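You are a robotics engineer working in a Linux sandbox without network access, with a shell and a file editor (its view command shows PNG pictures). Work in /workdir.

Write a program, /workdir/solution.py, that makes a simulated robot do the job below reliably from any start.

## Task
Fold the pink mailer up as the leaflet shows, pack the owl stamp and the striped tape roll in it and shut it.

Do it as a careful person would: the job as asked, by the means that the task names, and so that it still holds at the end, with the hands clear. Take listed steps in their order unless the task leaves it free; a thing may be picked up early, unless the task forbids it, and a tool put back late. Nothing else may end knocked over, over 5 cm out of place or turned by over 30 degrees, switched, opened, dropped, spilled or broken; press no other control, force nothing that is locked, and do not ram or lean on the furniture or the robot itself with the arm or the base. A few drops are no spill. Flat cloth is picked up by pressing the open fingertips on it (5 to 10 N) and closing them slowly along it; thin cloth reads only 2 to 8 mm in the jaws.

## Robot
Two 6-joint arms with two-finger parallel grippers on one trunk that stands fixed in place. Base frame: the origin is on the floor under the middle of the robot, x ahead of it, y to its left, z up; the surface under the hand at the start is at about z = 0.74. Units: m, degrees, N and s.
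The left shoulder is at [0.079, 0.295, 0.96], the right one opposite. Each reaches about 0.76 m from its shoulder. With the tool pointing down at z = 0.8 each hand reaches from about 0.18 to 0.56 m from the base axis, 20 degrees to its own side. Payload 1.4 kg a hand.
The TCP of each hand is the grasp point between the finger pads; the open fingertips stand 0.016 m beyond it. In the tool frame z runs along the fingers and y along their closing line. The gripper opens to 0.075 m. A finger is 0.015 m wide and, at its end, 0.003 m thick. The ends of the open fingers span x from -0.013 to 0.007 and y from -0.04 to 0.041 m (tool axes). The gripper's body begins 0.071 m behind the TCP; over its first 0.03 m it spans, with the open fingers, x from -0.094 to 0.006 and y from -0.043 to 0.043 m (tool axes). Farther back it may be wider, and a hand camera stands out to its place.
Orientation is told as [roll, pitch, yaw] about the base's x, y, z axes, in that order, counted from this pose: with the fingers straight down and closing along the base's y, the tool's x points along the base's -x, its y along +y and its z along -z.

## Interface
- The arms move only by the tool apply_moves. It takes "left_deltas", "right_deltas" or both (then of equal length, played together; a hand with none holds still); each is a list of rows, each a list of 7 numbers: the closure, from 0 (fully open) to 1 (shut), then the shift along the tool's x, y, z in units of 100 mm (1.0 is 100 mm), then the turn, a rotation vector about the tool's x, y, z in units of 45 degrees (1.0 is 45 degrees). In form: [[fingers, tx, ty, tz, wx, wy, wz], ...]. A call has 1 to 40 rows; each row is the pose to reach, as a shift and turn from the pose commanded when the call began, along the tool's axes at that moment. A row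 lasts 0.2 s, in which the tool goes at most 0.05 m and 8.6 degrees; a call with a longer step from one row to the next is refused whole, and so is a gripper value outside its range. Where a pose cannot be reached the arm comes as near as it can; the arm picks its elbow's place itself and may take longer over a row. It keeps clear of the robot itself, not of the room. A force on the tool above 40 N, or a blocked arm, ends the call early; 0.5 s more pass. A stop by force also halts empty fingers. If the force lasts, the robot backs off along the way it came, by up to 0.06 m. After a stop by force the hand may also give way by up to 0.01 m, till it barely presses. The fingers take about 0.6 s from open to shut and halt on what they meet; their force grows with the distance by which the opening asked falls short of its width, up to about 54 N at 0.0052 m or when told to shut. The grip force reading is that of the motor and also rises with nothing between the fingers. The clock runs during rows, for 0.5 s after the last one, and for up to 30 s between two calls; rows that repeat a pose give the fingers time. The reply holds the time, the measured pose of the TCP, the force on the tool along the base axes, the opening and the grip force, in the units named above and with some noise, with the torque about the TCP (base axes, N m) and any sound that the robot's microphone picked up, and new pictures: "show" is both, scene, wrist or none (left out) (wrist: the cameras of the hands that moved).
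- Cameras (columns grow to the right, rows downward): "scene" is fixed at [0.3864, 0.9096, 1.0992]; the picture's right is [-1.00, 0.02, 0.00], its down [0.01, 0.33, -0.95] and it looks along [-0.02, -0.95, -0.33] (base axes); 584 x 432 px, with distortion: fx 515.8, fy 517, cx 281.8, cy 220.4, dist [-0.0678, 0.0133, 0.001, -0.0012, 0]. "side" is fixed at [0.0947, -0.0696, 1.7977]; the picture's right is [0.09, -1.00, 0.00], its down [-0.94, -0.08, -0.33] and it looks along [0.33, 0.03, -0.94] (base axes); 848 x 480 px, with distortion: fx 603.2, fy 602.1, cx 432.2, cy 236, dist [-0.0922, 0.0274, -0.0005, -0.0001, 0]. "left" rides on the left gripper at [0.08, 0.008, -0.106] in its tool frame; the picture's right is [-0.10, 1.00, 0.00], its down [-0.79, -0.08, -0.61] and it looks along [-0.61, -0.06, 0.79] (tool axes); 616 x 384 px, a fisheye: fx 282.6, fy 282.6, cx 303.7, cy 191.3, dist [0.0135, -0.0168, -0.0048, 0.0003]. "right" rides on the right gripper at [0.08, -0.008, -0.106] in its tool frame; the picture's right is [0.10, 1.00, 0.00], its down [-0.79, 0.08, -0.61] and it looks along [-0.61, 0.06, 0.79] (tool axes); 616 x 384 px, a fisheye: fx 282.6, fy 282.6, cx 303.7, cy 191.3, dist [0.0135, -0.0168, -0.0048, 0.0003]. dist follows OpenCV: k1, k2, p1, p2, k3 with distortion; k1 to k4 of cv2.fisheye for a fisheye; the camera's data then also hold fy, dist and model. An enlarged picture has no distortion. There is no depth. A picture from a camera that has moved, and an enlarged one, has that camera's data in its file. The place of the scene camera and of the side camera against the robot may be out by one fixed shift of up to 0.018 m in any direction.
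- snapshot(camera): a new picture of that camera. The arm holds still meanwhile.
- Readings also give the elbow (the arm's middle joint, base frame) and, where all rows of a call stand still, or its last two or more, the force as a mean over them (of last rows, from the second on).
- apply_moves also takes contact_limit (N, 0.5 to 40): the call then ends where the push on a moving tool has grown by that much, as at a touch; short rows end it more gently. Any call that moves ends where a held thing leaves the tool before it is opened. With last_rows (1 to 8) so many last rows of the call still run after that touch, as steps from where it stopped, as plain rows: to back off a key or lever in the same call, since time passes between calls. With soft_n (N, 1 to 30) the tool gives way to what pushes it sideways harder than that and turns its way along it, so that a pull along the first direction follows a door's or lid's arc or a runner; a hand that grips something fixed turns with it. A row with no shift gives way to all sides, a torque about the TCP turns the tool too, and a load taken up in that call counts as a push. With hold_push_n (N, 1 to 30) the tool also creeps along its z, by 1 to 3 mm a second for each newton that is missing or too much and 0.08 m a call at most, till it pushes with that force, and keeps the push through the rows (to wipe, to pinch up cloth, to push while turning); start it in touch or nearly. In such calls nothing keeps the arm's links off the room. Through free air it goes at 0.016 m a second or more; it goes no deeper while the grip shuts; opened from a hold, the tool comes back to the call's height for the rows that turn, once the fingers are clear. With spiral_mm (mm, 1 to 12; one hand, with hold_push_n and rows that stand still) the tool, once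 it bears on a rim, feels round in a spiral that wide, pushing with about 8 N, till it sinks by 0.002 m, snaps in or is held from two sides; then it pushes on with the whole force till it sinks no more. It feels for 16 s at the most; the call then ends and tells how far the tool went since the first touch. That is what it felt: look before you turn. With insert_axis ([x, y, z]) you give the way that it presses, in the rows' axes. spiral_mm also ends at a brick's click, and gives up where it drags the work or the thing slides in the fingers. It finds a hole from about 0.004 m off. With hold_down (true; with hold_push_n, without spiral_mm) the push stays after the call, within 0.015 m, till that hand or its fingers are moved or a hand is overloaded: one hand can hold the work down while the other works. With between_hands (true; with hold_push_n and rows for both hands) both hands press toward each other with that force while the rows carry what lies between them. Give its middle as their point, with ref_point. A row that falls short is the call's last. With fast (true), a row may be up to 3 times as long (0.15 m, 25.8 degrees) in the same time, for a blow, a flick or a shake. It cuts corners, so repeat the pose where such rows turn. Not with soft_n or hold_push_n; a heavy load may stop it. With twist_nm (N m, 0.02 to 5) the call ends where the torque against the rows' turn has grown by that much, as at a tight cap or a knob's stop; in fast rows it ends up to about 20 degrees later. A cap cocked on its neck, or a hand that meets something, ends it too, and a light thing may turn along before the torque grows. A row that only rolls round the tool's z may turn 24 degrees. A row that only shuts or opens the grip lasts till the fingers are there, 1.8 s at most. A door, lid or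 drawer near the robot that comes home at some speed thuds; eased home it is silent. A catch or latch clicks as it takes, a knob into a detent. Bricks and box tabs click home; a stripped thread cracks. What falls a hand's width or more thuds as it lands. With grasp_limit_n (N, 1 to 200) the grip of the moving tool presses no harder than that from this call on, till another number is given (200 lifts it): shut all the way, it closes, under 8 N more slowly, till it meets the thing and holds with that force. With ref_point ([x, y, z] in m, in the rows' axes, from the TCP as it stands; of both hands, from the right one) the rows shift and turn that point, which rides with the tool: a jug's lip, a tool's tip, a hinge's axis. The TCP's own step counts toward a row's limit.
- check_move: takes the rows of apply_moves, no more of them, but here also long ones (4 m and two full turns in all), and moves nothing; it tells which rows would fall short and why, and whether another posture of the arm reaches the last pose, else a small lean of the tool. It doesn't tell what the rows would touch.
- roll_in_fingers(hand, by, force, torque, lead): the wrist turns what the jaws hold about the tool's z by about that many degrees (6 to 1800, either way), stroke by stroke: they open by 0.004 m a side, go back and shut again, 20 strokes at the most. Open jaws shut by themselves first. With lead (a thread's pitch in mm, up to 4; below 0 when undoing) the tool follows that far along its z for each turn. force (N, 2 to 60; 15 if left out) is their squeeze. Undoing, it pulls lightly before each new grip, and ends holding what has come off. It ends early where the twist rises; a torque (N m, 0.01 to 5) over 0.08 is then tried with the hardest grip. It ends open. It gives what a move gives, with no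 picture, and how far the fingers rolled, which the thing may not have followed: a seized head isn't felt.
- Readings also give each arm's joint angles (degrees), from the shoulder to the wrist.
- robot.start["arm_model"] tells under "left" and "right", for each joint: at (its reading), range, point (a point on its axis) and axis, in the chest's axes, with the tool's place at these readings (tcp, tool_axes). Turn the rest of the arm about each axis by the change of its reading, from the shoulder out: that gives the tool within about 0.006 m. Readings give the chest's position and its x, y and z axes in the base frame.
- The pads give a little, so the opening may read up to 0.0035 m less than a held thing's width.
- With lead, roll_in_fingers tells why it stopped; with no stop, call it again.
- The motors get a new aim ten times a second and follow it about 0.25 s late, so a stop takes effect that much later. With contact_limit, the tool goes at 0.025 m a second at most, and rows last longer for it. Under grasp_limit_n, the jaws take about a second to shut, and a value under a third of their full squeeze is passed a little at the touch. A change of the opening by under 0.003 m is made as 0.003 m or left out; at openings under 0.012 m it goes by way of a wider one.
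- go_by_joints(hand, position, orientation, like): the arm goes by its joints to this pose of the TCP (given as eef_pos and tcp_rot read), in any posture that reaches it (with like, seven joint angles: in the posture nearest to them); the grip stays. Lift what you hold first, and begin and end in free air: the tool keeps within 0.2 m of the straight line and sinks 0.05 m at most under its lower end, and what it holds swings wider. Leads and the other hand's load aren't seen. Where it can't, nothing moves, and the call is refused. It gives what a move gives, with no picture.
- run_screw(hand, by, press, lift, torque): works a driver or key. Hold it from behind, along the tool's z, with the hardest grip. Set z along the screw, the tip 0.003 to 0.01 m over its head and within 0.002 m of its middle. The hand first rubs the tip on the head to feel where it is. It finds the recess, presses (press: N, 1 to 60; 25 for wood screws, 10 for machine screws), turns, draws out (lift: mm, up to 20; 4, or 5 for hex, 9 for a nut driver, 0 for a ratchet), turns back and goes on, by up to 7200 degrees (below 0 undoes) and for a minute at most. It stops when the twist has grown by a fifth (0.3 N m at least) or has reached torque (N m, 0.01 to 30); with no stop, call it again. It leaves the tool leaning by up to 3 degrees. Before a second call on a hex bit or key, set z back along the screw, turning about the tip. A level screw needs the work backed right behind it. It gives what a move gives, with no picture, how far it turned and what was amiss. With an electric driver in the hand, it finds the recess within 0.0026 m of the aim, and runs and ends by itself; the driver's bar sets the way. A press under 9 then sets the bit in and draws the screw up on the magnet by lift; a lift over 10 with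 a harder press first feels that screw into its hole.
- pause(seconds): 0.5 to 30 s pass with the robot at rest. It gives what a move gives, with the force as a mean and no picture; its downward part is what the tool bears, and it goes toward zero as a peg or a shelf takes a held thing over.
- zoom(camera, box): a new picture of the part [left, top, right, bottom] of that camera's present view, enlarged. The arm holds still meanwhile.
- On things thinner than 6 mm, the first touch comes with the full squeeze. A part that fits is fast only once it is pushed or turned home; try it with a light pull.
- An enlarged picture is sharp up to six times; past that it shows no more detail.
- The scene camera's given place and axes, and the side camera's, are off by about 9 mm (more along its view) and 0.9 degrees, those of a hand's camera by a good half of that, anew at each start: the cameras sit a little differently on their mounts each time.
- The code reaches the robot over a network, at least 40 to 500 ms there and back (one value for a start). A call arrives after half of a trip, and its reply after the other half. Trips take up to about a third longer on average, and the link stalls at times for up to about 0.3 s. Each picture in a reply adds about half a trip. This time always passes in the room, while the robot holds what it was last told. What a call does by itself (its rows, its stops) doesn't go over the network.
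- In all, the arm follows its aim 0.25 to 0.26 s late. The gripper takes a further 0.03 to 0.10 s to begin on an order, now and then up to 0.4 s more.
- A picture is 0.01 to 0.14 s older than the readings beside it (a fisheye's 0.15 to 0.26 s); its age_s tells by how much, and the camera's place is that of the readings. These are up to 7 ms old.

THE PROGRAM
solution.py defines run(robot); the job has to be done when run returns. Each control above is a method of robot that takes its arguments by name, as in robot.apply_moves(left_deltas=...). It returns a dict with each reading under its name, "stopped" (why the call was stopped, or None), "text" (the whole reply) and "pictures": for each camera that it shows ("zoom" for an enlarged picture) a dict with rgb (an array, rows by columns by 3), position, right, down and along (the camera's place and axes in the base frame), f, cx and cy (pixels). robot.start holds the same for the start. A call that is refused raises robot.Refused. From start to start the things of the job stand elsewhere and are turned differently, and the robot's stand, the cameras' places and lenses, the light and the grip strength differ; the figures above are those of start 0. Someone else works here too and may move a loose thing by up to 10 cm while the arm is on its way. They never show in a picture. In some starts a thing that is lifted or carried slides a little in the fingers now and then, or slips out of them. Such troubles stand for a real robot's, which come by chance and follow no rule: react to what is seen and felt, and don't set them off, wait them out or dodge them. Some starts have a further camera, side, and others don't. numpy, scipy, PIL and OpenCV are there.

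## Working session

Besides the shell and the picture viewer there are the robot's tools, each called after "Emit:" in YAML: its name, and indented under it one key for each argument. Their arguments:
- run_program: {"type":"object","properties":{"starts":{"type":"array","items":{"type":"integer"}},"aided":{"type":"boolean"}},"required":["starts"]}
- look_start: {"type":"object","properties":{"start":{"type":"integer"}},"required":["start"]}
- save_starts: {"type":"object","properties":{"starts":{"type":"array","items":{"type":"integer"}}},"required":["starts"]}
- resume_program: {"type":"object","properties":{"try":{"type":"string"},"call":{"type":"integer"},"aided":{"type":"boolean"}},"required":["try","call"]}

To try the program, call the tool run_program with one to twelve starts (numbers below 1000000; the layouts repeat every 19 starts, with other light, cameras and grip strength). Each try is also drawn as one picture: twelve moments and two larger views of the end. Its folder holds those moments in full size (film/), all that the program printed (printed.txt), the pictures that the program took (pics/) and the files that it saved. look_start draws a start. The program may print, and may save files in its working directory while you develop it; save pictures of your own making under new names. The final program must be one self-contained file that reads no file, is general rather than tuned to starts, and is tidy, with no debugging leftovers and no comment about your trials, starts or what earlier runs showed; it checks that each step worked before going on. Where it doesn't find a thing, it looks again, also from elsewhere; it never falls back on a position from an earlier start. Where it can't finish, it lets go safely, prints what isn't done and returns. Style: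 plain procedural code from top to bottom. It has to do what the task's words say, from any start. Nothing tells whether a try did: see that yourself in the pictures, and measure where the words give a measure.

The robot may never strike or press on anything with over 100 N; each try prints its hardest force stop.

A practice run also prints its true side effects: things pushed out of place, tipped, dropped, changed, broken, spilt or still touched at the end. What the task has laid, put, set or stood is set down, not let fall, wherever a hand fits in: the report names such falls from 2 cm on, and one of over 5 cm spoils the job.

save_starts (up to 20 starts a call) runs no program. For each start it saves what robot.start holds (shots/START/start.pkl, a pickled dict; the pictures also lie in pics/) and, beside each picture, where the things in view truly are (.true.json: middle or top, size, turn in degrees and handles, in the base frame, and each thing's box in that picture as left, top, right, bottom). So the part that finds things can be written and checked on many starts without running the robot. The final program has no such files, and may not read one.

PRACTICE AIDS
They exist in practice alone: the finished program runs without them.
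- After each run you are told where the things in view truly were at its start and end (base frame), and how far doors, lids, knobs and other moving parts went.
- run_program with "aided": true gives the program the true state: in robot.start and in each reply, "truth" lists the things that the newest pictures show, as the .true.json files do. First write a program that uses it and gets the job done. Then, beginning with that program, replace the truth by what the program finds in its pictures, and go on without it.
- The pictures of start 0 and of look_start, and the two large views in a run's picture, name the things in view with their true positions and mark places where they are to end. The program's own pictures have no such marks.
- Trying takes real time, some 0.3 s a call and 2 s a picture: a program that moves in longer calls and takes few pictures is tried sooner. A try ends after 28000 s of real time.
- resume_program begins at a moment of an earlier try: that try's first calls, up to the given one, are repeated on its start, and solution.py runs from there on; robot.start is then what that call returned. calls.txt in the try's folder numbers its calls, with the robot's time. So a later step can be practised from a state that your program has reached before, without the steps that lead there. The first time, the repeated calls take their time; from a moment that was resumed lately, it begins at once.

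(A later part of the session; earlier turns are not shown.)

Emit:
run_program:
  starts: [6,4,0,18]
  aided: true

```text
start 6: the program ran to its end; ended at 1667 s after 822 calls; force stops 1, the hardest at 40 N; side effects: none; picture: runs/056_start6/film.png
truly, at the start (base frame, m): pink mailer middle [0.419, 0.116, 0.741], turned -105.0 degrees; owl stamp middle [0.41, -0.171, 0.753], turned 165.0 degrees; pink mailer inside top [0.423, 0.115, 0.743], turned -105.0 degrees; striped tape roll middle [0.383, -0.249, 0.753], turned -20.0 degrees; order tray middle [0.397, -0.209, 0.744], turned 160.0 degrees; pink mailer right inner wall middle [0.371, -0.067, 0.741], turned to -0.0 degrees (shut 90.0, open 0.0); pink mailer right wall top middle [0.38, -0.034, 0.741], turned to -0.0 degrees (shut 90.0, open 0.0); pink mailer front wall middle [0.339, 0.137, 0.741], turned to 0.0 degrees (shut 90.0, open 0.0); pink mailer right outer wall middle [0.388, 0.0, 0.741], turned to -0.0 degrees (shut 90.0, open 0.0); pink mailer right front ear middle [0.313, 0.032, 0.741], turned to -0.0 degrees (shut 90.0, open 0.0); pink mailer left front ear middle [0.367, 0.24, 0.741], turned to -0.0 degrees (shut 90.0, open 0.0); pink mailer right back ear middle [0.471, -0.009, 0.741], turned to 0.0 degrees (shut 90.0, open 0.0); pink mailer left outer wall middle [0.449, 0.232, 0.741], turned to -0.0 degrees (shut 90.0, open 0.0); pink mailer right lid wing middle [0.552, -0.023, 0.741], turned to 0.0 degrees (shut 90.0, open 0.0); pink mailer left wall top middle [0.458, 0.266, 0.741], turned to -0.0 degrees (shut 90.0, open 0.0); pink mailer back wall middle [0.499, 0.095, 0.741], turned to -0.0 degrees (shut 90.0, open 0.0)
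truly, at the end (base frame, m): pink mailer middle [0.372, 0.138, 0.741], turned -79.0 degrees; owl stamp middle [0.373, 0.108, 0.752], turned -170.0 degrees; pink mailer inside top [0.376, 0.139, 0.743], turned -79.0 degrees; striped tape roll middle [0.365, 0.169, 0.752], turned 12.0 degrees; pink mailer left wall top middle [0.356, 0.222, 0.805], turned to 86.2 degrees (shut 90.0, open 0.0); order tray middle [0.397, -0.209, 0.744], turned 160.0 degrees; pink mailer left outer wall middle [0.355, 0.225, 0.773], turned to 89.6 degrees (shut 90.0, open 0.0); pink mailer left lid wing middle [0.359, 0.213, 0.779], turned to 93.3 degrees (shut 90.0, open 0.0); pink mailer left inner wall middle [0.357, 0.218, 0.774], turned to 93.1 degrees (shut 90.0, open 0.0); pink mailer left front ear middle [0.327, 0.217, 0.772], turned to 89.5 degrees (shut 90.0, open 0.0); pink mailer left back ear middle [0.384, 0.227, 0.771], turned to 89.5 degrees (shut 90.0, open 0.0)
truly, parts that move: pink mailer right inner wall turns from 90 (shut) to 0 (open) degrees: -0 at the start, -0.1 to 105.3 on the way, 85.1 at the end; pink mailer right wall top turns from 90 (shut) to 0 (open) degrees: -0 at the start, -0 to 99.3 on the way, 94.1 at the end; pink mailer front wall turns from 90 (shut) to 0 (open) degrees: 0 at the start, 0 to 147.1 on the way, 89.2 at the end; pink mailer right outer wall turns from 90 (shut) to 0 (open) degrees: -0 at the start, -0.1 to 90.5 on the way, 89.6 at the end; pink mailer right front ear turns from 90 (shut) to 0 (open) degrees: -0 at the start, -28.5 to 172 on the way, 89.4 at the end; pink mailer left front ear turns from 90 (shut) to 0 (open) degrees: -0 at the start, -28.5 to 172 on the way, 89.5 at the end; pink mailer right back ear turns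 from 90 (shut) to 0 (open) degrees: 0 at the start, 0 to 164 on the way, 89.5 at the end; pink mailer left outer wall turns from 90 (shut) to 0 (open) degrees: -0 at the start, -0.2 to 90.6 on the way, 89.6 at the end
Trying again to lock the sides: the right hand is held up
Trying again to lock the sides: the right hand is held up
END cpu146 ['shut the lid'] troubles 2

start 4: the program ran to its end; ended at 1266 s after 622 calls; force stops 0; side effects: mailer right back ear is still touched; mailer right front ear is still touched; picture: runs/056_start4/film.png
truly, at the start (base frame, m): pink mailer middle [0.31, 0.173, 0.741], turned -79.0 degrees; owl stamp middle [0.464, -0.177, 0.753], turned -169.0 degrees; pink mailer inside top [0.314, 0.174, 0.743], turned -79.0 degrees; striped tape roll middle [0.473, -0.258, 0.753], turned 6.0 degrees; pink mailer back wall middle [0.391, 0.189, 0.741], turned to -0.0 degrees (shut 90.0, open 0.0); pink mailer left back ear middle [0.369, 0.294, 0.741], turned to 0.0 degrees (shut 90.0, open 0.0); pink mailer front wall middle [0.229, 0.157, 0.741], turned to 0.0 degrees (shut 90.0, open 0.0); pink mailer right back ear middle [0.411, 0.083, 0.741], turned to 0.0 degrees (shut 90.0, open 0.0); pink mailer left outer wall middle [0.287, 0.291, 0.741], turned to -0.0 degrees (shut 90.0, open 0.0); pink mailer lid middle [0.471, 0.205, 0.741], turned to -0.0 degrees (shut 90.0, open 0.0); pink mailer right outer wall middle [0.333, 0.055, 0.741], turned to -0.0 degrees (shut 90.0, open 0.0); pink mailer left wall top middle [0.28, 0.325, 0.741], turned to -0.0 degrees (shut 90.0, open 0.0); pink mailer left front ear middle [0.209, 0.263, 0.741], turned to -0.0 degrees (shut 90.0, open 0.0); pink mailer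 left lid wing middle [0.452, 0.303, 0.741], turned to 0.0 degrees (shut 90.0, open 0.0); pink mailer right front ear middle [0.251, 0.052, 0.741], turned to -0.0 degrees (shut 90.0, open 0.0); pink mailer right wall top middle [0.34, 0.021, 0.741], turned to -0.0 degrees (shut 90.0, open 0.0)
truly, at the end (base frame, m): pink mailer middle [0.436, 0.149, 0.742], turned -112.0 degrees; owl stamp middle [0.464, -0.177, 0.753], turned -169.0 degrees; pink mailer inside top [0.44, 0.147, 0.744], turned -112.0 degrees; striped tape roll middle [0.473, -0.258, 0.753], turned 6.0 degrees; pink mailer right back ear middle [0.432, 0.053, 0.773], turned to 76.1 degrees (shut 90.0, open 0.0); pink mailer right front ear middle [0.379, 0.082, 0.771], turned to 95.0 degrees (shut 90.0, open 0.0); pink mailer right outer wall middle [0.392, 0.037, 0.742], turned to 0.7 degrees (shut 90.0, open 0.0); pink mailer right wall top middle [0.379, 0.005, 0.742], turned to -0.2 degrees (shut 90.0, open 0.0); pink mailer right lid wing middle [0.452, 0.034, 0.854], turned to 0.1 degrees (shut 90.0, open 0.0); pink mailer right inner wall middle [0.367, -0.026, 0.75], turned to 16.1 degrees (shut 90.0, open 0.0); pink mailer back wall middle [0.485, 0.129, 0.774], turned to 87.5 degrees (shut 90.0, open 0.0); pink mailer left outer wall middle [0.469, 0.231, 0.775], turned to 89.8 degrees (shut 90.0, open 0.0); pink mailer left wall top middle [0.468, 0.228, 0.807], turned to 74.2 degrees (shut 90.0, open 0.0); pink mailer front wall middle [0.389, 0.168, 0.773], turned to 90.3 degrees (shut 90.0, open 0.0); pink mailer left inner wall middle [0.466, 0.224, 0.777], turned to 104.9 degrees (shut 90.0, open 0.0); pink mailer left front ear middle [0.441, 0.238, 0.773], turned to 89.5 degrees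 (shut 90.0, open 0.0)
truly, parts that move: pink mailer back wall turns from 90 (shut) to 0 (open) degrees: -0 at the start, -0.3 to 87.6 on the way, 87.5 at the end; pink mailer left back ear turns from 90 (shut) to 0 (open) degrees: 0 at the start, 0 to 163.1 on the way, 89.5 at the end; pink mailer front wall turns from 90 (shut) to 0 (open) degrees: 0 at the start, 0 to 154.7 on the way, 90.3 at the end; pink mailer right back ear turns from 90 (shut) to 0 (open) degrees: 0 at the start, 0 to 168.1 on the way, 76.1 at the end; pink mailer left outer wall turns from 90 (shut) to 0 (open) degrees: -0 at the start, -0.2 to 90.6 on the way, 89.8 at the end; pink mailer lid turns from 90 (shut) to 0 (open) degrees: -0 at the start, -0.7 to 0.3 on the way, -0.5 at the end; pink mailer right outer wall turns from 90 (shut) to 0 (open) degrees: -0 at the start, -0.2 to 1 on the way, 0.7 at the end; pink mailer left wall top turns from 90 (shut) to 0 (open) degrees: -0 at the start, -1 to 84.8 on the way, 74.2 at the end
Trying again to lock the sides: the tab has not clicked
Trying again to lock the sides: the left hand is held up
Trying again to lock the sides: the left hand is held up
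Trying again to lock the sides: the left hand is held up
Trying again to lock the sides: the left hand is held up
Trying again to lock the sides: the left hand is held up
Trying again to lock the sides: the left hand is held up
END cpu106 ['fold the front ears in'] troubles 7

start 0: the program ran to its end; ended at 1133 s after 622 calls; force stops 0; side effects: mailer right back ear is still touched; mailer right front ear is still touched; picture: runs/056_start0/film.png
truly, at the start (base frame, m): pink mailer middle [0.367, 0.23, 0.741], turned -63.0 degrees; owl stamp middle [0.421, -0.137, 0.753], turned -7.0 degrees; pink mailer inside top [0.37, 0.231, 0.743], turned -63.0 degrees; striped tape roll middle [0.438, -0.057, 0.753], turned 168.0 degrees; pink mailer front wall middle [0.293, 0.192, 0.741], turned to 0.0 degrees (shut 90.0, open 0.0); pink mailer left front ear middle [0.245, 0.289, 0.741], turned to -0.0 degrees (shut 90.0, open 0.0); pink mailer right front ear middle [0.343, 0.097, 0.741], turned to -0.0 degrees (shut 90.0, open 0.0); pink mailer back wall middle [0.441, 0.267, 0.741], turned to -0.0 degrees (shut 90.0, open 0.0); pink mailer left outer wall middle [0.313, 0.337, 0.741], turned to -0.0 degrees (shut 90.0, open 0.0); pink mailer right outer wall middle [0.421, 0.122, 0.741], turned to -0.0 degrees (shut 90.0, open 0.0); pink mailer left wall top middle [0.297, 0.368, 0.741], turned to -0.0 degrees (shut 90.0, open 0.0); pink mailer left back ear middle [0.391, 0.362, 0.741], turned to 0.0 degrees (shut 90.0, open 0.0); pink mailer right wall top middle [0.437, 0.091, 0.741], turned to -0.0 degrees (shut 90.0, open 0.0); pink mailer right back ear middle [0.488, 0.17, 0.741], turned to 0.0 degrees (shut 90.0, open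 0.0); pink mailer left inner wall middle [0.282, 0.398, 0.741], turned to -0.0 degrees (shut 90.0, open 0.0); pink mailer right inner wall middle [0.452, 0.061, 0.741], turned to -0.0 degrees (shut 90.0, open 0.0)
truly, at the end (base frame, m): pink mailer middle [0.436, 0.232, 0.742], turned -92.0 degrees; owl stamp middle [0.439, -0.135, 0.753], turned -21.0 degrees; striped tape roll middle [0.475, -0.062, 0.753], turned 154.0 degrees; pink mailer right back ear middle [0.463, 0.141, 0.772], turned to 76.0 degrees (shut 90.0, open 0.0); pink mailer right front ear middle [0.403, 0.152, 0.772], turned to 98.5 degrees (shut 90.0, open 0.0); pink mailer right outer wall middle [0.431, 0.113, 0.742], turned to 0.9 degrees (shut 90.0, open 0.0); pink mailer right wall top middle [0.429, 0.078, 0.742], turned to -0.3 degrees (shut 90.0, open 0.0); pink mailer right lid wing middle [0.488, 0.129, 0.854], turned to 0.1 degrees (shut 90.0, open 0.0); pink mailer right inner wall middle [0.428, 0.045, 0.751], turned to 16.3 degrees (shut 90.0, open 0.0); pink mailer back wall middle [0.489, 0.23, 0.774], turned to 87.5 degrees (shut 90.0, open 0.0); pink mailer left outer wall middle [0.44, 0.321, 0.775], turned to 89.7 degrees (shut 90.0, open 0.0); pink mailer left wall top middle [0.44, 0.317, 0.807], turned to 75.7 degrees (shut 90.0, open 0.0); pink mailer front wall middle [0.385, 0.234, 0.774], turned to 90.1 degrees (shut 90.0, open 0.0); pink mailer left back ear middle [0.47, 0.316, 0.774], turned to 89.5 degrees (shut 90.0, open 0.0); pink mailer left inner wall middle [0.44, 0.313, 0.777], turned to 103.4 degrees (shut 90.0, open 0.0); pink mailer left front ear middle [0.411, 0.318, 0.773], turned to 89.5 degrees (shut 90.0, open 0.0)
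truly, parts that move: pink mailer front wall turns from 90 (shut) to 0 (open) degrees: 0 at the start, 0 to 151.9 on the way, 90.1 at the end; pink mailer left front ear turns from 90 (shut) to 0 (open) degrees: -0 at the start, -48 to 172 on the way, 89.5 at the end; pink mailer right front ear turns from 90 (shut) to 0 (open) degrees: -0 at the start, -48 to 172 on the way, 98.5 at the end; pink mailer back wall turns from 90 (shut) to 0 (open) degrees: -0 at the start, -0.2 to 87.5 on the way, 87.5 at the end; pink mailer left outer wall turns from 90 (shut) to 0 (open) degrees: -0 at the start, -0.2 to 90.5 on the way, 89.7 at the end; pink mailer right outer wall turns from 90 (shut) to 0 (open) degrees: -0 at the start, -0.2 to 2.1 on the way, 0.9 at the end; pink mailer left wall top turns from 90 (shut) to 0 (open) degrees: -0 at the start, -0.8 to 87.2 on the way, 75.7 at the end; pink mailer left back ear turns from 90 (shut) to 0 (open) degrees: 0 at the start, 0 to 163.7 on the way, 89.5 at the end
Trying again to lock the sides: the tab has not clicked
Trying again to lock the sides: the left hand is held up
Trying again to lock the sides: the left hand is held up
Trying again to lock the sides: the left hand is held up
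Trying again to lock the sides: the left hand is held up
Trying again to lock the sides: the left hand is held up
Trying again to lock the sides: the left hand is held up
END cpu103 ['fold the front ears in'] troubles 7

start 18: the program ran to its end; ended at 1017 s after 548 calls; force stops 0; side effects: none; picture: runs/056_start18/film.png
truly, at the start (base frame, m): pink mailer middle [0.471, 0.235, 0.741], turned -57.0 degrees; owl stamp middle [0.473, -0.136, 0.753], turned -156.0 degrees; pink mailer inside top [0.475, 0.238, 0.743], turned -57.0 degrees; striped tape roll middle [0.5, -0.213, 0.753], turned 19.0 degrees; order tray middle [0.486, -0.174, 0.744], turned -161.0 degrees; pink mailer right front ear middle [0.462, 0.101, 0.741], turned to -0.0 degrees (shut 90.0, open 0.0); pink mailer left inner wall middle [0.368, 0.393, 0.741], turned to -0.0 degrees (shut 90.0, open 0.0); pink mailer left wall top middle [0.386, 0.365, 0.741], turned to -0.0 degrees (shut 90.0, open 0.0); pink mailer left outer wall middle [0.405, 0.336, 0.741], turned to -0.0 degrees (shut 90.0, open 0.0); pink mailer front wall middle [0.402, 0.19, 0.741], turned to 0.0 degrees (shut 90.0, open 0.0); pink mailer left front ear middle [0.344, 0.28, 0.741], turned to -0.0 degrees (shut 90.0, open 0.0); pink mailer right inner wall middle [0.575, 0.078, 0.741], turned to -0.0 degrees (shut 90.0, open 0.0); pink mailer right wall top middle [0.556, 0.106, 0.741], turned to -0.0 degrees (shut 90.0, open 0.0); pink mailer right outer wall middle [0.537, 0.135, 0.741], turned to -0.0 degrees (shut 90.0, open 0.0); pink mailer left back ear middle [0.48, 0.37, 0.741], turned to 0.0 degrees (shut 90.0, open 0.0); pink mailer left lid wing middle [0.554, 0.409,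 0.741], turned to 0.0 degrees (shut 90.0, open 0.0)
truly, at the end (base frame, m): pink mailer middle [0.371, 0.195, 0.742], turned -93.0 degrees; owl stamp middle [0.473, -0.136, 0.753], turned -156.0 degrees; pink mailer inside top [0.375, 0.195, 0.743], turned -93.0 degrees; striped tape roll middle [0.5, -0.213, 0.753], turned 19.0 degrees; pink mailer left front ear middle [0.346, 0.28, 0.772], turned to 92.7 degrees (shut 90.0, open 0.0); pink mailer left inner wall middle [0.38, 0.382, 0.75], turned to 16.3 degrees (shut 90.0, open 0.0); pink mailer left lid wing middle [0.508, 0.288, 0.821], turned to 0.1 degrees (shut 90.0, open 0.0); pink mailer left back ear middle [0.432, 0.276, 0.779], turned to 91.1 degrees (shut 90.0, open 0.0); pink mailer left wall top middle [0.379, 0.349, 0.742], turned to -0.3 degrees (shut 90.0, open 0.0); pink mailer left outer wall middle [0.377, 0.315, 0.742], turned to 0.0 degrees (shut 90.0, open 0.0); pink mailer front wall middle [0.319, 0.197, 0.773], turned to 88.9 degrees (shut 90.0, open 0.0); pink mailer tuck flap middle [0.559, 0.186, 0.875], turned to -0.0 degrees (shut 90.0, open 0.0); pink mailer lid middle [0.503, 0.188, 0.821], turned to -0.3 degrees (shut 90.0, open 0.0)
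truly, parts that move: pink mailer right front ear turns from 90 (shut) to 0 (open) degrees: -0 at the start, -34.3 to 172 on the way, 91.4 at the end; pink mailer left inner wall turns from 90 (shut) to 0 (open) degrees: -0 at the start, -0.6 to 43.4 on the way, 16.3 at the end; pink mailer left wall top turns from 90 (shut) to 0 (open) degrees: -0 at the start, -0.4 to 2.4 on the way, -0.3 at the end; pink mailer left outer wall turns from 90 (shut) to 0 (open) degrees: -0 at the start, -0.2 to 0.8 on the way, 0 at the end; pink mailer front wall turns from 90 (shut) to 0 (open) degrees: 0 at the start, 0 to 148.4 on the way, 88.9 at the end; pink mailer left front ear turns from 90 (shut) to 0 (open) degrees: -0 at the start, -34.3 to 172 on the way, 92.7 at the end; pink mailer right inner wall turns from 90 (shut) to 0 (open) degrees: -0 at the start, -20.8 to 111.7 on the way, 14 at the end; pink mailer right wall top turns from 90 (shut) to 0 (open) degrees: -0 at the start, -0.5 to 137.1 on the way, 75.2 at the end
Trying again to lock the sides: the tab has not clicked
Trying again to lock the sides: the right hand is held up
Trying again to lock the sides: the right hand is held up
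Trying again to lock the sides: the mailer is not where it was
Stopped: the mailer is not to be seen. Still to do: lock the sides, pack the stamp and the tape, fold the lid wings, fold the tuck flap, shut the lid.
END cpu104 ['fold the front ears in'] troubles 4
```

```bash
cd /workdir; wc runs/056_*/log.txt; grep -v -E "^[0-9]+ t \[" runs/056_start6/log.txt | cut -c1-190 | sed -n 1,200p
```

```text
   385   6224  36195 runs/056_start0/log.txt
   343   5547  32346 runs/056_start18/log.txt
   404   6490  37604 runs/056_start4/log.txt
   514   8518  50027 runs/056_start6/log.txt
  1646  26779 156172 total
5 see sc1.00/1.00 l1.00/1.00 r1.00/0.99 e[9 2 0]   t7 box 419,116,-105,0
   item owl  s[419 -167 164]0.66 l[420 -157 -16]0.24 r[419 -168 -193]0.75 T[410 -171 753] 165 0
   item tape s[392 -244 137]0.55 l[414 -149 -22]0.17 r[391 -245 -160]0.99 T[383 -249 753] -20 0
   places leaf[757 147 1] tray[406 -207 -20] owl [419 -168 -193] tape[391 -245 -160] edge 0.258
5 == MARK survey cpu5 t7 box 419,116,-105,0
  go left room 19/19 cost 1 [11 61 64 46 86 -3] flip_ways left back ear 0.078 -1 -10
7 see l0.97/0.97 e[14 1 -0]   t16 box 419,116,-105,0
12 press t26 l[-78.9 75.1 2.5] F[-0.4 -0.2 -18.8] o59.8 g0 l[-138.5 75.2 0.1] F[-0.4 -0.2 -18.8] o59.8 g0 box 419,116,-105,0
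13 grip t32 l[-81.3 75.1 2.4] F[-0.3 -0.3 -18.7] o54.3 g9 box 420,119,-105,0
14 turn t35 l[-79.8 76.7 1.4] F[-0.7 -0.7 -16.2] o42.6 g11 box 419,117,-105,0 lbe=44.9
19 see l1.00/0.99 sc0.97/0.97 r0.97/0.97 e[15 0 0] lbe:16/18.1 [77] t38 box 419,117,-105,0 lbe=18.1
19 == MARK lift the back ears cpu6 t38 box 419,117,-105,0 lbe=18.1
   item owl  s[424 -169 -196]0.67 l[472 -110 -12]0.22 r[423 -169 -194]0.73 T[410 -171 753] 165 0
   item tape s[396 -246 155]0.55 l[448 -162 109]0.20 r[396 -246 -2]0.99 T[383 -249 753] -20 0
   places leaf[757 147 1] tray[411 -208 -21] owl [423 -169 -194] tape[396 -246 -2] edge 0.258
  move [0.434 0.117 -104.829] -> [0.384 0.141 -104.829] room 27 cost 1/0 n58 from None
  go left room 45/45 cost 0 [19 57 72 52 90 94] drag_ways 90 1 0
25 see l1.00/1.00 e[15 -0 0]   t54 box 419,117,-105,0
31 carried t65 l[-10.5 22.5 2.2] F[-0.6 -2.5 -5.5] o0.0 g40 box 393,129,-104,0
35 see l0.94/0.94 sc0.98/0.98 r0.92/0.93 e[15 -1 0]   t68 box 390,130,-104,0
  go left room 15/15 cost 1 [37 65 55 52 97 22] flip_ways right back ear 0.078 1 10
37 see l0.97/0.97 e[15 -1 0]   t74 box 390,130,-104,0
40 press t81 l[78.4 75.9 1.9] F[0.4 -0.4 -17.2] o59.8 g0 l[138.1 75.8 -0.7] F[0.4 -0.4 -17.2] o59.8 g0 box 390,130,-104,0
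41 grip t87 l[80.2 75.9 1.7] F[0.4 -0.3 -17.2] o52.9 g10 box 389,127,-104,0
42 turn t90 l[79.6 77.3 -2.7] F[-1.2 -1.4 -13.5] o41.6 g12 box 390,128,-104,0 rbe=44.1
47 see l0.92/0.93 sc1.00/1.00 r0.84/0.84 e[14 -1 -0] rbe:17/17.7 [72] t94 box 390,129,-104,0 rbe=17.7
47 == MARK lift the back ears cpu10 t94 box 390,129,-104,0 lbe=18.1 rbe=17.7
  go left room 51/32 cost 0 [13 54 76 49 90 89] press_ways [-0.05 0.083 0] [0 1 0] 0.6 1 0 17
49 see l0.93/0.93 e[14 -1 -0]   t101 box 390,129,-104,0
54 hold t111 l[-52.9 80.1 2] F[0.1 -0.9 -16] o30.1 g0 box 390,129,-104,0
  go right room 32/32 cost 11 [21 51 101 -2 54 44] sweep_ways right back ear 0.078 45 0 -90 165
56 see r0.89/0.89 e[12 -4 -1]   t115 box 390,129,-104,0
83 see r1.00/0.97 sc0.99/0.99 l0.95/0.95 e[11 -5 -1] rbe:92/91 [57] t150 box 390,129,-104,0 rbe=91
83 == MARK fold the back ears cpu11 t150 box 390,129,-104,0 lbe=18.1 rbe=91
   item owl  s[418 -174 -196]0.65 l[466 -114 -13]0.21 r[410 -185 -195]0.75 T[410 -171 753] 165 0
   item tape s[389 -251 75]0.55 l[442 -166 109]0.20 r[382 -261 101]0.99 T[383 -249 753] -20 0
   places leaf[757 147 1] tray[403 -215 -21] owl [410 -185 -195] tape[382 -261 101] edge 0.258
  move [0.401 0.124 -104.842] -> [0.368 0.13 -107.429] room 30 cost 14/11 n16 from 2 cost 14
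  go left room 76/76 cost 0 [34 51 76 38 93 19] carry_ways right back ear 0.078 1 -15
90 see l0.96/0.96 e[11 -5 -1]   t173 box 390,129,-104,0
99 carried t186 l[91.9 43.9 29.4] F[0.3 -1.3 -5.7] o2.1 g51 box 359,131,-106,0 bw=1 rbe=92.4
103 see l0.92/0.92 sc0.98/0.98 r0.87/0.87 e[11 -5 -1]   t188 box 359,131,-106,0 bw=0.1 rbe=91.2
  go right room 35/30 cost 1 [44 71 41 58 85 -28] press_ways [0.05 0.083 0] [0 1 0] 0.6 1 10 17
106 see r0.91/0.91 e[12 -3 -1]   t200 box 359,131,-106,0
110 hold t208 r[50.4 80.4 -0.3] F[-0.1 0.1 -15.8] o29.9 g0 box 359,131,-106,0
  go left room 30/30 cost 13 [-7 70 59 60 45 -5] sweep_ways left back ear 0.078 45 15 60 165
112 see l0.94/0.94 e[12 -3 -2]   t212 box 359,131,-106,0
139 see l0.95/0.95 sc0.95/0.95 r0.92/0.92 e[12 -3 -1] lbe:95/92.7 [81] t246 box 359,131,-106,0 lbe=92.7
139 == MARK fold the back ears cpu19 t246 box 359,131,-106,0 lbe=92.7 rbe=91
  go left room 52/52 cost 2 [-5 29 126 8 80 -20] flip_ways left inner wall -0.028 -1 -20
142 see l0.96/0.96 e[12 -3 -1]   t256 box 359,131,-106,0
146 press t263 l[-149.1 -31.1 2.9] F[-1 0.5 -21.9] o74.7 g0 l[-224.1 -30.6 0.6] F[-1 0.5 -21.9] o74.7 g0 box 359,131,-106,0
147 grip t269 l[-152.5 -29.9 3.1] F[-0.8 0.3 -21.7] o66.7 g10 box 360,135,-107,0 lwt=0.9
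148 turn t272 l[-151.8 -30.1 0.4] F[1.7 -2.2 -12.6] o55.4 g5 box 359,132,-107,0 liw=45.1
153 see l0.89/0.92 sc1.00/1.00 r0.89/0.84 e[12 -3 -1] liw:17/18.4 [79] t276 box 359,132,-106,0 lwt=-1.1 liw=18.4
153 == MARK lift the front and side flaps cpu20 t276 box 359,132,-106,0 lbe=92.6 lwt=-1.1 liw=18.4 rbe=90.8
  go right room 22/22 cost 2 [63 48 90 22 89 -10] flip_ways front wall 0.045 -1 -20
156 see r0.89/0.88 e[12 -3 -2]   t286 box 359,132,-106,0
160 press t295 r[47.7 -44.9 0.8] F[-0.8 -1.6 -18.3] o74.5 g0 r[48 -119.8 -3.4] F[-0.8 -1.6 -18.3] o74.5 g0 box 359,132,-106,0
161 grip t301 r[47.4 -44.7 0.9] F[-0.7 -1.7 -18.1] o71.3 g12 box 358,132,-106,0
162 turn t304 r[48 -45.1 -4.8] F[0.4 -1 -14.4] o58.0 g0 box 361,131,-106,0 fw=6.3
167 see r0.87/0.88 sc0.97/0.98 l1.00/0.99 e[12 -2 -1] fw:6/6.5 [201] t307 box 361,131,-106,0
167 == MARK lift the front and side flaps cpu21 t307 box 361,131,-106,0 fw=6.5 lbe=92.5 lwt=-1 liw=18.4 rbe=90.8
  go left room 24/24 cost 3 [51 62 64 63 87 34] flip_ways right inner wall -0.028 1 -10
170 see l0.97/0.97 e[12 -3 -1]   t319 box 361,131,-106,0
176 press t329 l[149.1 -27.4 2.5] F[0.7 -1.5 -17.3] o74.5 g0 l[224 -28.3 -0.1] F[0.7 -1.5 -17.3] o74.5 g0 box 361,131,-106,0
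177 grip t335 l[151.3 -27.4 1.8] F[0.6 -1.4 -17.1] o70.4 g7 box 360,129,-106,0
   MSG 178 ['stopped in row 8 (left hand): the held thing left the tool; the commanded pose is now the measured one']
179 turn t340 l[148.7 -25.4 -5.7] F[-1.2 -0.9 -12.2] o54.1 g0 box 361,129,-106,0 riw=17.3
184 see l0.70/0.96 sc1.00/1.00 r0.84/0.88 e[12 -4 -1] riw:17/17.3 [120] t343 box 361,130,-106,0
184 == MARK lift the front and side flaps cpu22 t343 box 361,130,-106,0 fw=6.7 lbe=92.4 lwt=-1 liw=18.4 rbe=90.7 riw=17.3
  go right room 22/22 cost 5 [62 47 91 22 89 -11] flip_ways front wall 0.045 -1 -20
187 see r0.89/0.89 e[12 -3 -1]   t355 box 361,130,-106,0
191 press t364 r[46.6 -45 0.5] F[-0.6 -1.2 -18.1] o75.0 g0 r[46.8 -119.9 -3.4] F[-0.6 -1.2 -18.1] o75.0 g0 box 361,130,-106,0
192 grip t370 r[46.8 -44.3 0.5] F[-0.5 -1.5 -17.9] o68.8 g12 box 361,130,-106,0
193 turn t372 r[46.2 -45.6 -3.4] F[0.5 -0.8 -14.5] o58.0 g15 box 362,130,-106,0 fw=53.1
198 see r0.84/0.90 sc0.99/0.99 l0.96/1.00 e[12 -3 -1] fw:21/22.2 [177] t376 box 361,130,-106,0 fw=22.2
198 == MARK lift the front and side flaps cpu23 t376 box 361,130,-106,0 fw=22.2 lbe=92.4 lwt=-1 liw=18.3 rbe=90.6 riw=17.3
   item owl  s[417 -172 163]0.66 l[468 -131 -9]0.21 r[413 -194 -184]0.67 T[410 -171 753] 165 0
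   item tape s[388 -248 -86]0.55 l[437 -178 -27]0.20 r[384 -269 -2]0.98 T[383 -249 753] -20 0
   places leaf[757 147 1] tray[402 -220 -20] owl [413 -194 -184] tape[384 -269 -2] edge 0.258
  move [0.373 0.127 -107.37] -> [0.402 0.159 -127.532] room 33 cost 2/0 n153 from 13 cost 17
  go left room 84/84 cost 0 [37 46 85 34 94 19] carry_ways right back ear 0.078 1 -15
204 see l0.91/0.91 e[12 -3 -1]   t391 box 361,130,-106,0
213 carried t405 l[67.8 64.4 26.1] F[0.1 -2.3 -0.5] o2.1 g51 box 389,159,-127,0 bw=0.5 rbe=91.4
217 see l0.98/0.97 sc1.00/1.00 r0.83/0.84 e[12 -3 -1]   t407 box 389,159,-127,0
  go right room 32/32 cost 2 [27 70 55 60 52 58] raise_ways right back ear -1 36 76 87
220 see r0.98/0.98 e[12 -3 -1]   t418 box 389,159,-127,0
225 clamped t426 r[87.7 74.7 30.8] F[0 -0.1 -0.3] o2.1 g51 box 393,164,-127,0 bw=-0.2 rbe=75.5
226 raised [91 30 27] t434 r[89 21.8 26.1] F[0.4 1 -8.1] o2.1 g51 box 393,162,-128,0 bw=85.7 rbe=74
227 waited t464 r[88.9 21.8 26.1] F[0.5 0.9 -8] o2.1 g51 box 393,162,-128,0
228 down t468 r[88.4 48.6 38.9] F[0.2 -0.1 0] o2.1 g51 box 395,160,-128,0 bw=48.4 rbe=75
233 see r1.00/0.93 sc1.00/0.99 l1.00/1.00 e[11 -4 -1] bw:44/44.9 rbe:79/75.2 [363 43] t472 box 395,160,-127,0 bw=44.9
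233 == MARK crease the back wall cpu28 t472 box 395,160,-127,0 fw=22.2 bw=44.9 lbe=92.2 lwt=-1 liw=18.3 rbe=75.2 riw=17.3
   item owl  s[417 -172 -197]0.65 l[441 -249 13]0.18 r[415 -190 -195]0.71 T[410 -171 753] 165 0
   item tape s[388 -248 91]0.54 l[441 -175 32]0.20 r[386 -265 -4]0.98 T[383 -249 753] -20 0
   places leaf[757 147 1] tray[403 -216 -21] owl [415 -190 -195] tape[386 -265 -4] edge 0.258
  move [0.406 0.156 -128.471] -> [0.41 0.125 -131.973] room 23 cost 13/12 n55 from None
  go left room 86/86 cost 0 [16 44 86 35 88 -20] carry_ways left back ear 0.078 -1 -30
239 see l0.98/0.98 e[11 -4 -1] rbe:79/75.2  t502 box 395,160,-127,0
246 carried t513 l[-58.4 81.4 37.1] F[1.8 0.1 -2.7] o2.1 g51 box 403,128,-131,0 lbe=95.2
250 see l0.98/0.98 sc0.98/0.97 r0.89/0.90 e[11 -4 -1] rbe:79/75.2  t516 box 403,128,-131,0 lbe=92.8
  go right room 25/23 cost 2 [48 68 47 65 110 90] press_ways [0.04 0.032 0] [1 0 0] 0.6 1 20 17
253 see r0.89/0.88 e[11 -4 -1] rbe:79/75.2  t528 box 403,128,-131,0
257 hold t536 r[41.2 30.7 -0.6] F[0.8 0.4 -16.4] o29.9 g0 box 403,128,-131,0
  go left room 38/23 cost 11 [-14 35 153 -37 54 74] sweep_ways front wall -0.045 45 0 60 134
259 see l0.95/0.96 e[11 -4 -1] rbe:79/75.2  t542 box 403,128,-131,0
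279 hard t573 l[-45.3 -11.1 23] F[2.7 12.6 -17.6] o0.0 g37 r[40.8 37.7 1.2] F[0.8 0.2 -16.3] o29.9 g0 box 409,126,-134,0 fw=146.5 lfe=-26.9 rfe=-26.9
280 waited t604 l[-45.5 -9.2 22.9] F[2.4 10.8 -16.2] o0.0 g37 box 410,125,-135,0 fw=147.1 lfe=-28.5 rfe=-28.5
285 see l0.96/0.97 sc1.00/1.00 r0.93/0.90 e[12 -4 -1] fw:90/87.9 lfe:-12/-13.9 rfe:-13/-13.9 rbe:79/75.2 [186 56 21] t613 box 410,125,-135,0 fw=87.9 lfe=-13.9 rfe=-13.9
285 == MARK fold the front wall up cpu50 t613 box 410,125,-135,0 fw=87.9 bw=44 lfe=-13.9 lbe=92.6 liw=18.3 rfe=-13.9 rbe=75.2 riw=17.2
   item owl  s[417 -172 -193]0.62 l[447 -304 -184]0.18 r[416 -188 -197]0.71 T[410 -171 753] 165 0
   item tape s[388 -247 93]0.54 l[440 -165 138]0.21 r[386 -264 -62]0.98 T[383 -249 753] -20 0
   places leaf[757 147 1] tray[401 -224 -22] owl [416 -188 -197] tape[386 -264 -62] edge 0.258
  move [0.422 0.121 -135.923] -> [0.418 0.123 -98.375] room 52 cost 5/0 n11 from 4 cost 4
  go right room 50/50 cost 0 [56 62 52 51 93 11] carry_ways front wall 0.04 -1 15
292 see r0.79/0.79 e[12 -4 -1] rbe:79/75.2  t640 box 410,125,-135,0
297 carried t650 r[62.1 -19.9 42.6] F[0.9 -0.2 -0.3] o2.5 g51 box 409,130,-98,0 bw=41.7
301 see r0.67/0.74 sc0.71/0.72 l0.96/0.96 e[12 -5 -1] rbe:79/75.2  t652 box 409,130,-98,0
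  go left room 49/49 cost 5 [5 30 117 36 45 -95] clamp_ways front wall -0.04 1 -45 12 84
304 see l0.95/0.95 e[12 -5 -1] rbe:79/75.2  t662 box 409,130,-98,0
308 hold t672 l[-42.1 -56.3 41.2] F[3.2 -3.1 -13.4] o2.5 g51 box 407,131,-97,0 fw=85.4 bw=40.9
311 see l0.88/0.70 sc0.73/0.76 r0.82/0.88 e[13 -3 -1] bw:44/40.9 rbe:79/75.2  t672 box 407,131,-97,0
  go right room 56/49 cost 0 [46 25 133 -17 66 -27] curl_ways right front ear -0.086 0.033 1 45
313 see r0.72/0.70 e[13 -2 -1] bw:44/40.9 rbe:79/75.2  t678 box 407,131,-97,0
332 pinched t703 r[58 -51.4 32.5] F[-2.1 0.2 -2.9] o5.1 g51 l[-39.3 -54.6 41.3] F[2.9 -3.4 -13.1] o2.5 g51 box 409,132,-96,0 rfe=172
337 see r0.63/0.59 sc0.80/0.79 l0.98/0.96 e[13 -5 -1] bw:44/40.9 rfe:89/92.8 rbe:79/75.2 [30] t712 box 408,132,-96,0 fw=88.1 rfe=92.8
337 == MARK fold the front ears in cpu59 t712 box 408,132,-96,0 fw=88.1 bw=40.9 lfe=-13.8 lbe=92.5 liw=18.3 rfe=92.8 rbe=75.2 riw=17.2
   item owl  s[417 -172 164]0.63 l[459 -99 -127]0.21 r[420 -181 -196]0.73 T[410 -171 753] 165 0
   item tape s[388 -248 -196]0.54 l[434 -150 -26]0.21 r[392 -258 -3]0.98 T[383 -249 753] -20 0
   places leaf[757 147 1] tray[404 -216 -21] owl [420 -181 -196] tape[392 -258 -3] edge 0.258
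  move [0.421 0.127 -97.415] -> [0.382 0.089 -114.004] room 30 cost 4/0 n89 from 7 cost 4
  go left room 66/66 cost 0 [29 30 110 40 90 -69] carry_ways front wall -0.04 1 0
344 see l0.74/0.75 e[13 -5 -1] bw:44/40.9 rfe:89/92.8 rbe:79/75.2  t735 box 408,132,-96,0
350 carried t746 l[-9.6 -69.7 41.1] F[2 -2.7 0.8] o2.5 g51 box 374,93,-112,0 fw=89.7 bw=40.2
354 see l?0.12/0.67 sc0.72/0.72 r0.90/0.89 e[12 -4 -1] bw:44/40.2 rfe:89/92.8 rbe:79/75.2  t749 box 374,93,-112,0 fw=88.1
  go right room 28/28 cost 4 [53 34 107 10 83 -12] clamp_ways front wall 0.04 -1 30 12 84
357 see r0.65/0.64 e[11 -4 -1] bw:44/40.2 rfe:89/92.8 rbe:79/75.2  t759 box 374,93,-112,0
360 hold t769 r[40.5 -60.6 39.8] F[-0.6 -2.1 -13.3] o2.5 g51 box 372,93,-113,0 fw=83.6
363 see r0.66/0.61 sc0.69/0.68 l0.98/0.98 e[11 -3 -1] bw:44/40.1 rfe:89/92.7 rbe:79/75.2  t769 box 372,93,-113,0
  go left room 63/28 cost 0 [-9 38 113 47 65 53] curl_ways left front ear -0.086 0.033 -1 30
365 see l0.95/0.95 e[11 -3 -1] bw:44/40.1 rfe:89/92.7 rbe:79/75.2  t779 box 372,93,-113,0
384 pinched t804 l[-58.4 -48.9 34.2] F[4.2 0.3 -0.9] o5.1 g51 r[41.2 -55.8 41.5] F[-0.7 -2.3 -13.5] o2.5 g51 box 373,91,-114,0 lfe=172
389 see l0.94/0.94 sc0.77/0.76 r0.66/0.67 e[13 -2 -2] bw:44/40.2 lfe:97/92.6 rbe:79/75.3 [29] t813 box 370,94,-113,0 fw=88.4 lfe=92.6
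389 == MARK fold the front ears in cpu70 t813 box 370,94,-113,0 fw=88.4 bw=40.2 lfe=92.6 lbe=92.4 liw=18.2 rfe=92.7 rbe=75.3 riw=17.2
  go right room 19/19 cost 4 [36 40 95 32 91 52] raise_ways right back ear -1 36 76 87
392 see r0.82/0.82 e[13 -2 -1] bw:44/40.2 lfe:97/92.6 rbe:79/75.3  t829 box 370,94,-113,0
395 clamped t835 r[89.5 54.3 35.3] F[-0.3 -0 -0.6] o2.1 g51 box 370,96,-113,0 rbe=77.8
396 raised [91 30 27] t839 r[88.6 28.3 26] F[0.5 0.8 -8.8] o2.1 g51 box 369,96,-111,0 bw=83.2 rbe=78.9
399 see r0.92/0.92 sc0.96/0.97 l0.97/0.98 e[11 -3 -1] lfe:97/92.5  t839 box 369,96,-111,0
  go left room 26/19 cost 4 [-14 44 105 20 50 -23] side_ways left 0 -1 -30 30
401 see l0.92/0.92 e[11 -3 -1] lfe:97/92.5  t845 box 369,96,-111,0
   MSG 423 ['stopped in row 2 (left hand): the held thing left the tool; the commanded pose is now the measured one']
   MSG 434 ['stopped in row 3 (left hand): the held thing left the tool; the commanded pose is now the measured one']
435 scrape [-64 0 14] g3.0 t900 l[-62.5 3.5 17.6] F[-0.4 0.8 -3.1] o26.2 g3 box 372,94,-110,0 lfe=92.7 lbe=91.3 lwt=87.3 liw=75.8 rbe=79.4
   MSG 436 ['stopped in row 2 (left hand): the held thing left the tool; the commanded pose is now the measured one']
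437 scrape [-69 0 13] g0.7 t904 l[-68.2 4.5 16.8] F[-0.4 0.4 -1.9] o21.6 g1 box 373,93,-110,0 lfe=89.4 lbe=89.3 low=89.1 lwt=75.7 liw=93.8
   MSG 438 ['stopped in row 2 (left hand): the held thing left the tool; the commanded pose is now the measured one']
439 scrape [-75 0 13] g3.1 t907 l[-72.1 6.6 17.4] F[-0.4 0.5 -2.3] o15.2 g3 box 374,93,-110,0 lfe=91.1 lbe=90.6 low=90.2 lwt=70.3 liw=103.4
   MSG 440 ['stopped in row 3 (left hand): the held thing left the tool; the commanded pose is now the measured one']
441 scrape [-81 0 13] g0.5 t910 l[-78.8 3.3 15.8] F[-0.4 0.7 -2.2] o12.9 g0 box 375,94,-111,0 bw=82.9 lfe=89.5 lbe=89.5 lwt=69.7 liw=109.1 rfe=93.9
444 slide 9.8 4 g3.1 t916 l[-83.2 -3.7 18.4] F[-0.2 2 -8.2] o10.3 g3 box 375,94,-111,0 rbe=78.8
   MSG 445 ['stopped in row 5 (left hand): the held thing left the tool; the commanded pose is now the measured one']
446 slide 9.8 7 g0.2 t920 l[-83.2 -14.1 6.3] F[-0 -0.4 -3.2] o9.9 g0 box 374,95,-111,0 fw=84.8 low=89.7 lwt=77.1 liw=102.8 rfe=94.8
   MSG 450 ['heard: click']
450 slide 9.4 4 g0.9 t932 l[-83.1 -7.5 11.3] F[0 0.7 -4] o9.7 g1 box 374,95,-111,0 fw=87.7 lwt=81.8 liw=98.4
454 see l0.77/0.78 sc0.90/0.90 e[11 -4 -1] rfe:91/97.4  t936 box 371,94,-109,0 bw=84 lwt=81.1 rfe=97.4 rbe=80.5
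  go left room 55/19 cost 0 [13 27 109 45 90 83] press_ways [-0.083 -0.025 0.064] [0 1 0] 0.75 1 0 15
456 see l0.97/0.97 e[11 -4 -1] rfe:91/97.4  t942 box 371,94,-109,0
459 hold t948 l[-82.4 -27.2 63.9] F[0.4 -0.5 -14.4] o18.9 g0 box 370,94,-109,0 fw=88.4 lwt=90.8 liw=88.6
   MSG 462 ["right hand out of reach, approached as far as the arm can: row 7 (row 7: the arm would meet the robot's body; "]
465 see r0.67/0.78 sc0.86/0.84 l0.81/0.61 e[11 -3 -1]   t956 box 360,99,-114,0 rfe=93.1
465 == MARK lock the sides cpu74 t956 box 360,99,-114,0 fw=88.4 bw=84.1 lfe=89.4 lbe=89.4 low=89.5 lwt=90.6 liw=88.7 rfe=93.1 rbe=80.3 riw=17.1
   item owl  s[316 -98 -16]0.26 l[509 -271 -130]0.23 r[419 -191 -193]0.72 T[410 -171 753] 165 0
   item tape s[388 -248 49]0.54 l[437 -151 126]0.20 r[391 -267 -12]0.99 T[383 -249 753] -20 0
   places leaf[757 147 1] tray[404 -226 -21] owl [419 -191 -193] tape[391 -267 -12] edge 0.258
  move [0.371 0.096 -114.988] -> [0.406 0.149 -86.784] room 28 cost 11/4 n24 from None
  go left room 72/72 cost 0 [35 25 119 36 90 -80] carry_ways front wall -0.04 1 0
472 see l0.64/0.64 e[11 -3 -1] bw:83/87  t997 box 360,99,-114,0 fw=88.9 bw=87 rfe=92.6
477 carried t1006 l[-73.3 -55.3 41.1] F[-0.1 0.3 -1] o2.5 g50 box 394,151,-87,0
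481 see l0.63/0.64 sc0.61/0.61 r0.64/0.45 e[12 -5 -1] bw:83/87.1  t1009 box 394,151,-87,0
  go left room 28/28 cost 7 [17 25 159 -63 106 10] clamp_ways left outer wall 0.02 -1 60 10
483 see l0.63/0.58 e[12 -5 -1] bw:83/87.1  t1016 box 394,151,-87,0
486 hold t1026 l[-89.3 15.4 40] F[0.2 6.4 -15.3] o8.7 g50 box 392,153,-88,0 lwt=90 liw=90.5
489 see l?0.41/0.06 sc?0.28/0.48 r0.66/0.66 e[12 -2 2] bw:83/87.1  t1026 box 392,153,-88,0
  go right room 29/28 cost 4 [24 35 128 -23 76 33] side_ways right 0 1 30 30
491 see r0.64/0.53 e[13 -4 2] bw:83/87.1  t1032 box 391,153,-88,0
Trying again to lock the sides: the right hand is held up
496 TROUBLE t1039 box 391,153,-88,0
   MSG 498 ['stopped in row 8 (right hand): the force on the tool passed its limit at 40 N (the readings are from after the']
a move was cut short: stopped in row 8 (right hand): the force on the tool passed its limit at 40 N (the readings are from after the stop); the commanded pose is now the measured one
503 see l0.96/0.96 r?0.57/0.28 sc?0.19/0.57 e[10 0 -1] bw:86/87.1 row:2/0.1 rwt:-0/0.1 riw:80/17.1 [112 16 16 16] t1054 box 391,166,-86,0 lwt=89.1
  go left room 22/22 cost 7 [13 25 162 -65 104 9] clamp_ways left outer wall 0.02 -1 60 10
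505 see l0.75/0.76 e[10 -3 -1] riw:80/17.1  t1062 box 391,166,-86,0
507 hold t1070 l[-88.2 16.3 39.4] F[-0.3 2.3 -12.4] o8.7 g51 box 389,170,-86,0 low=90 liw=91.4
510 see l0.73/0.87 sc0.91/0.91 r0.62/0.61 e[13 -5 -2] riw:80/17.1  t1070 box 389,170,-86,0
  go right room 32/22 cost 4 [29 33 130 -32 71 48] side_ways right 0 1 30 45
512 see r0.60/0.60 e[13 -4 -1] riw:80/18  t1076 box 389,170,-87,0 rwt=0.9 riw=18
Trying again to lock the sides: the right hand is held up
530 TROUBLE t1104 box 390,170,-87,0
```

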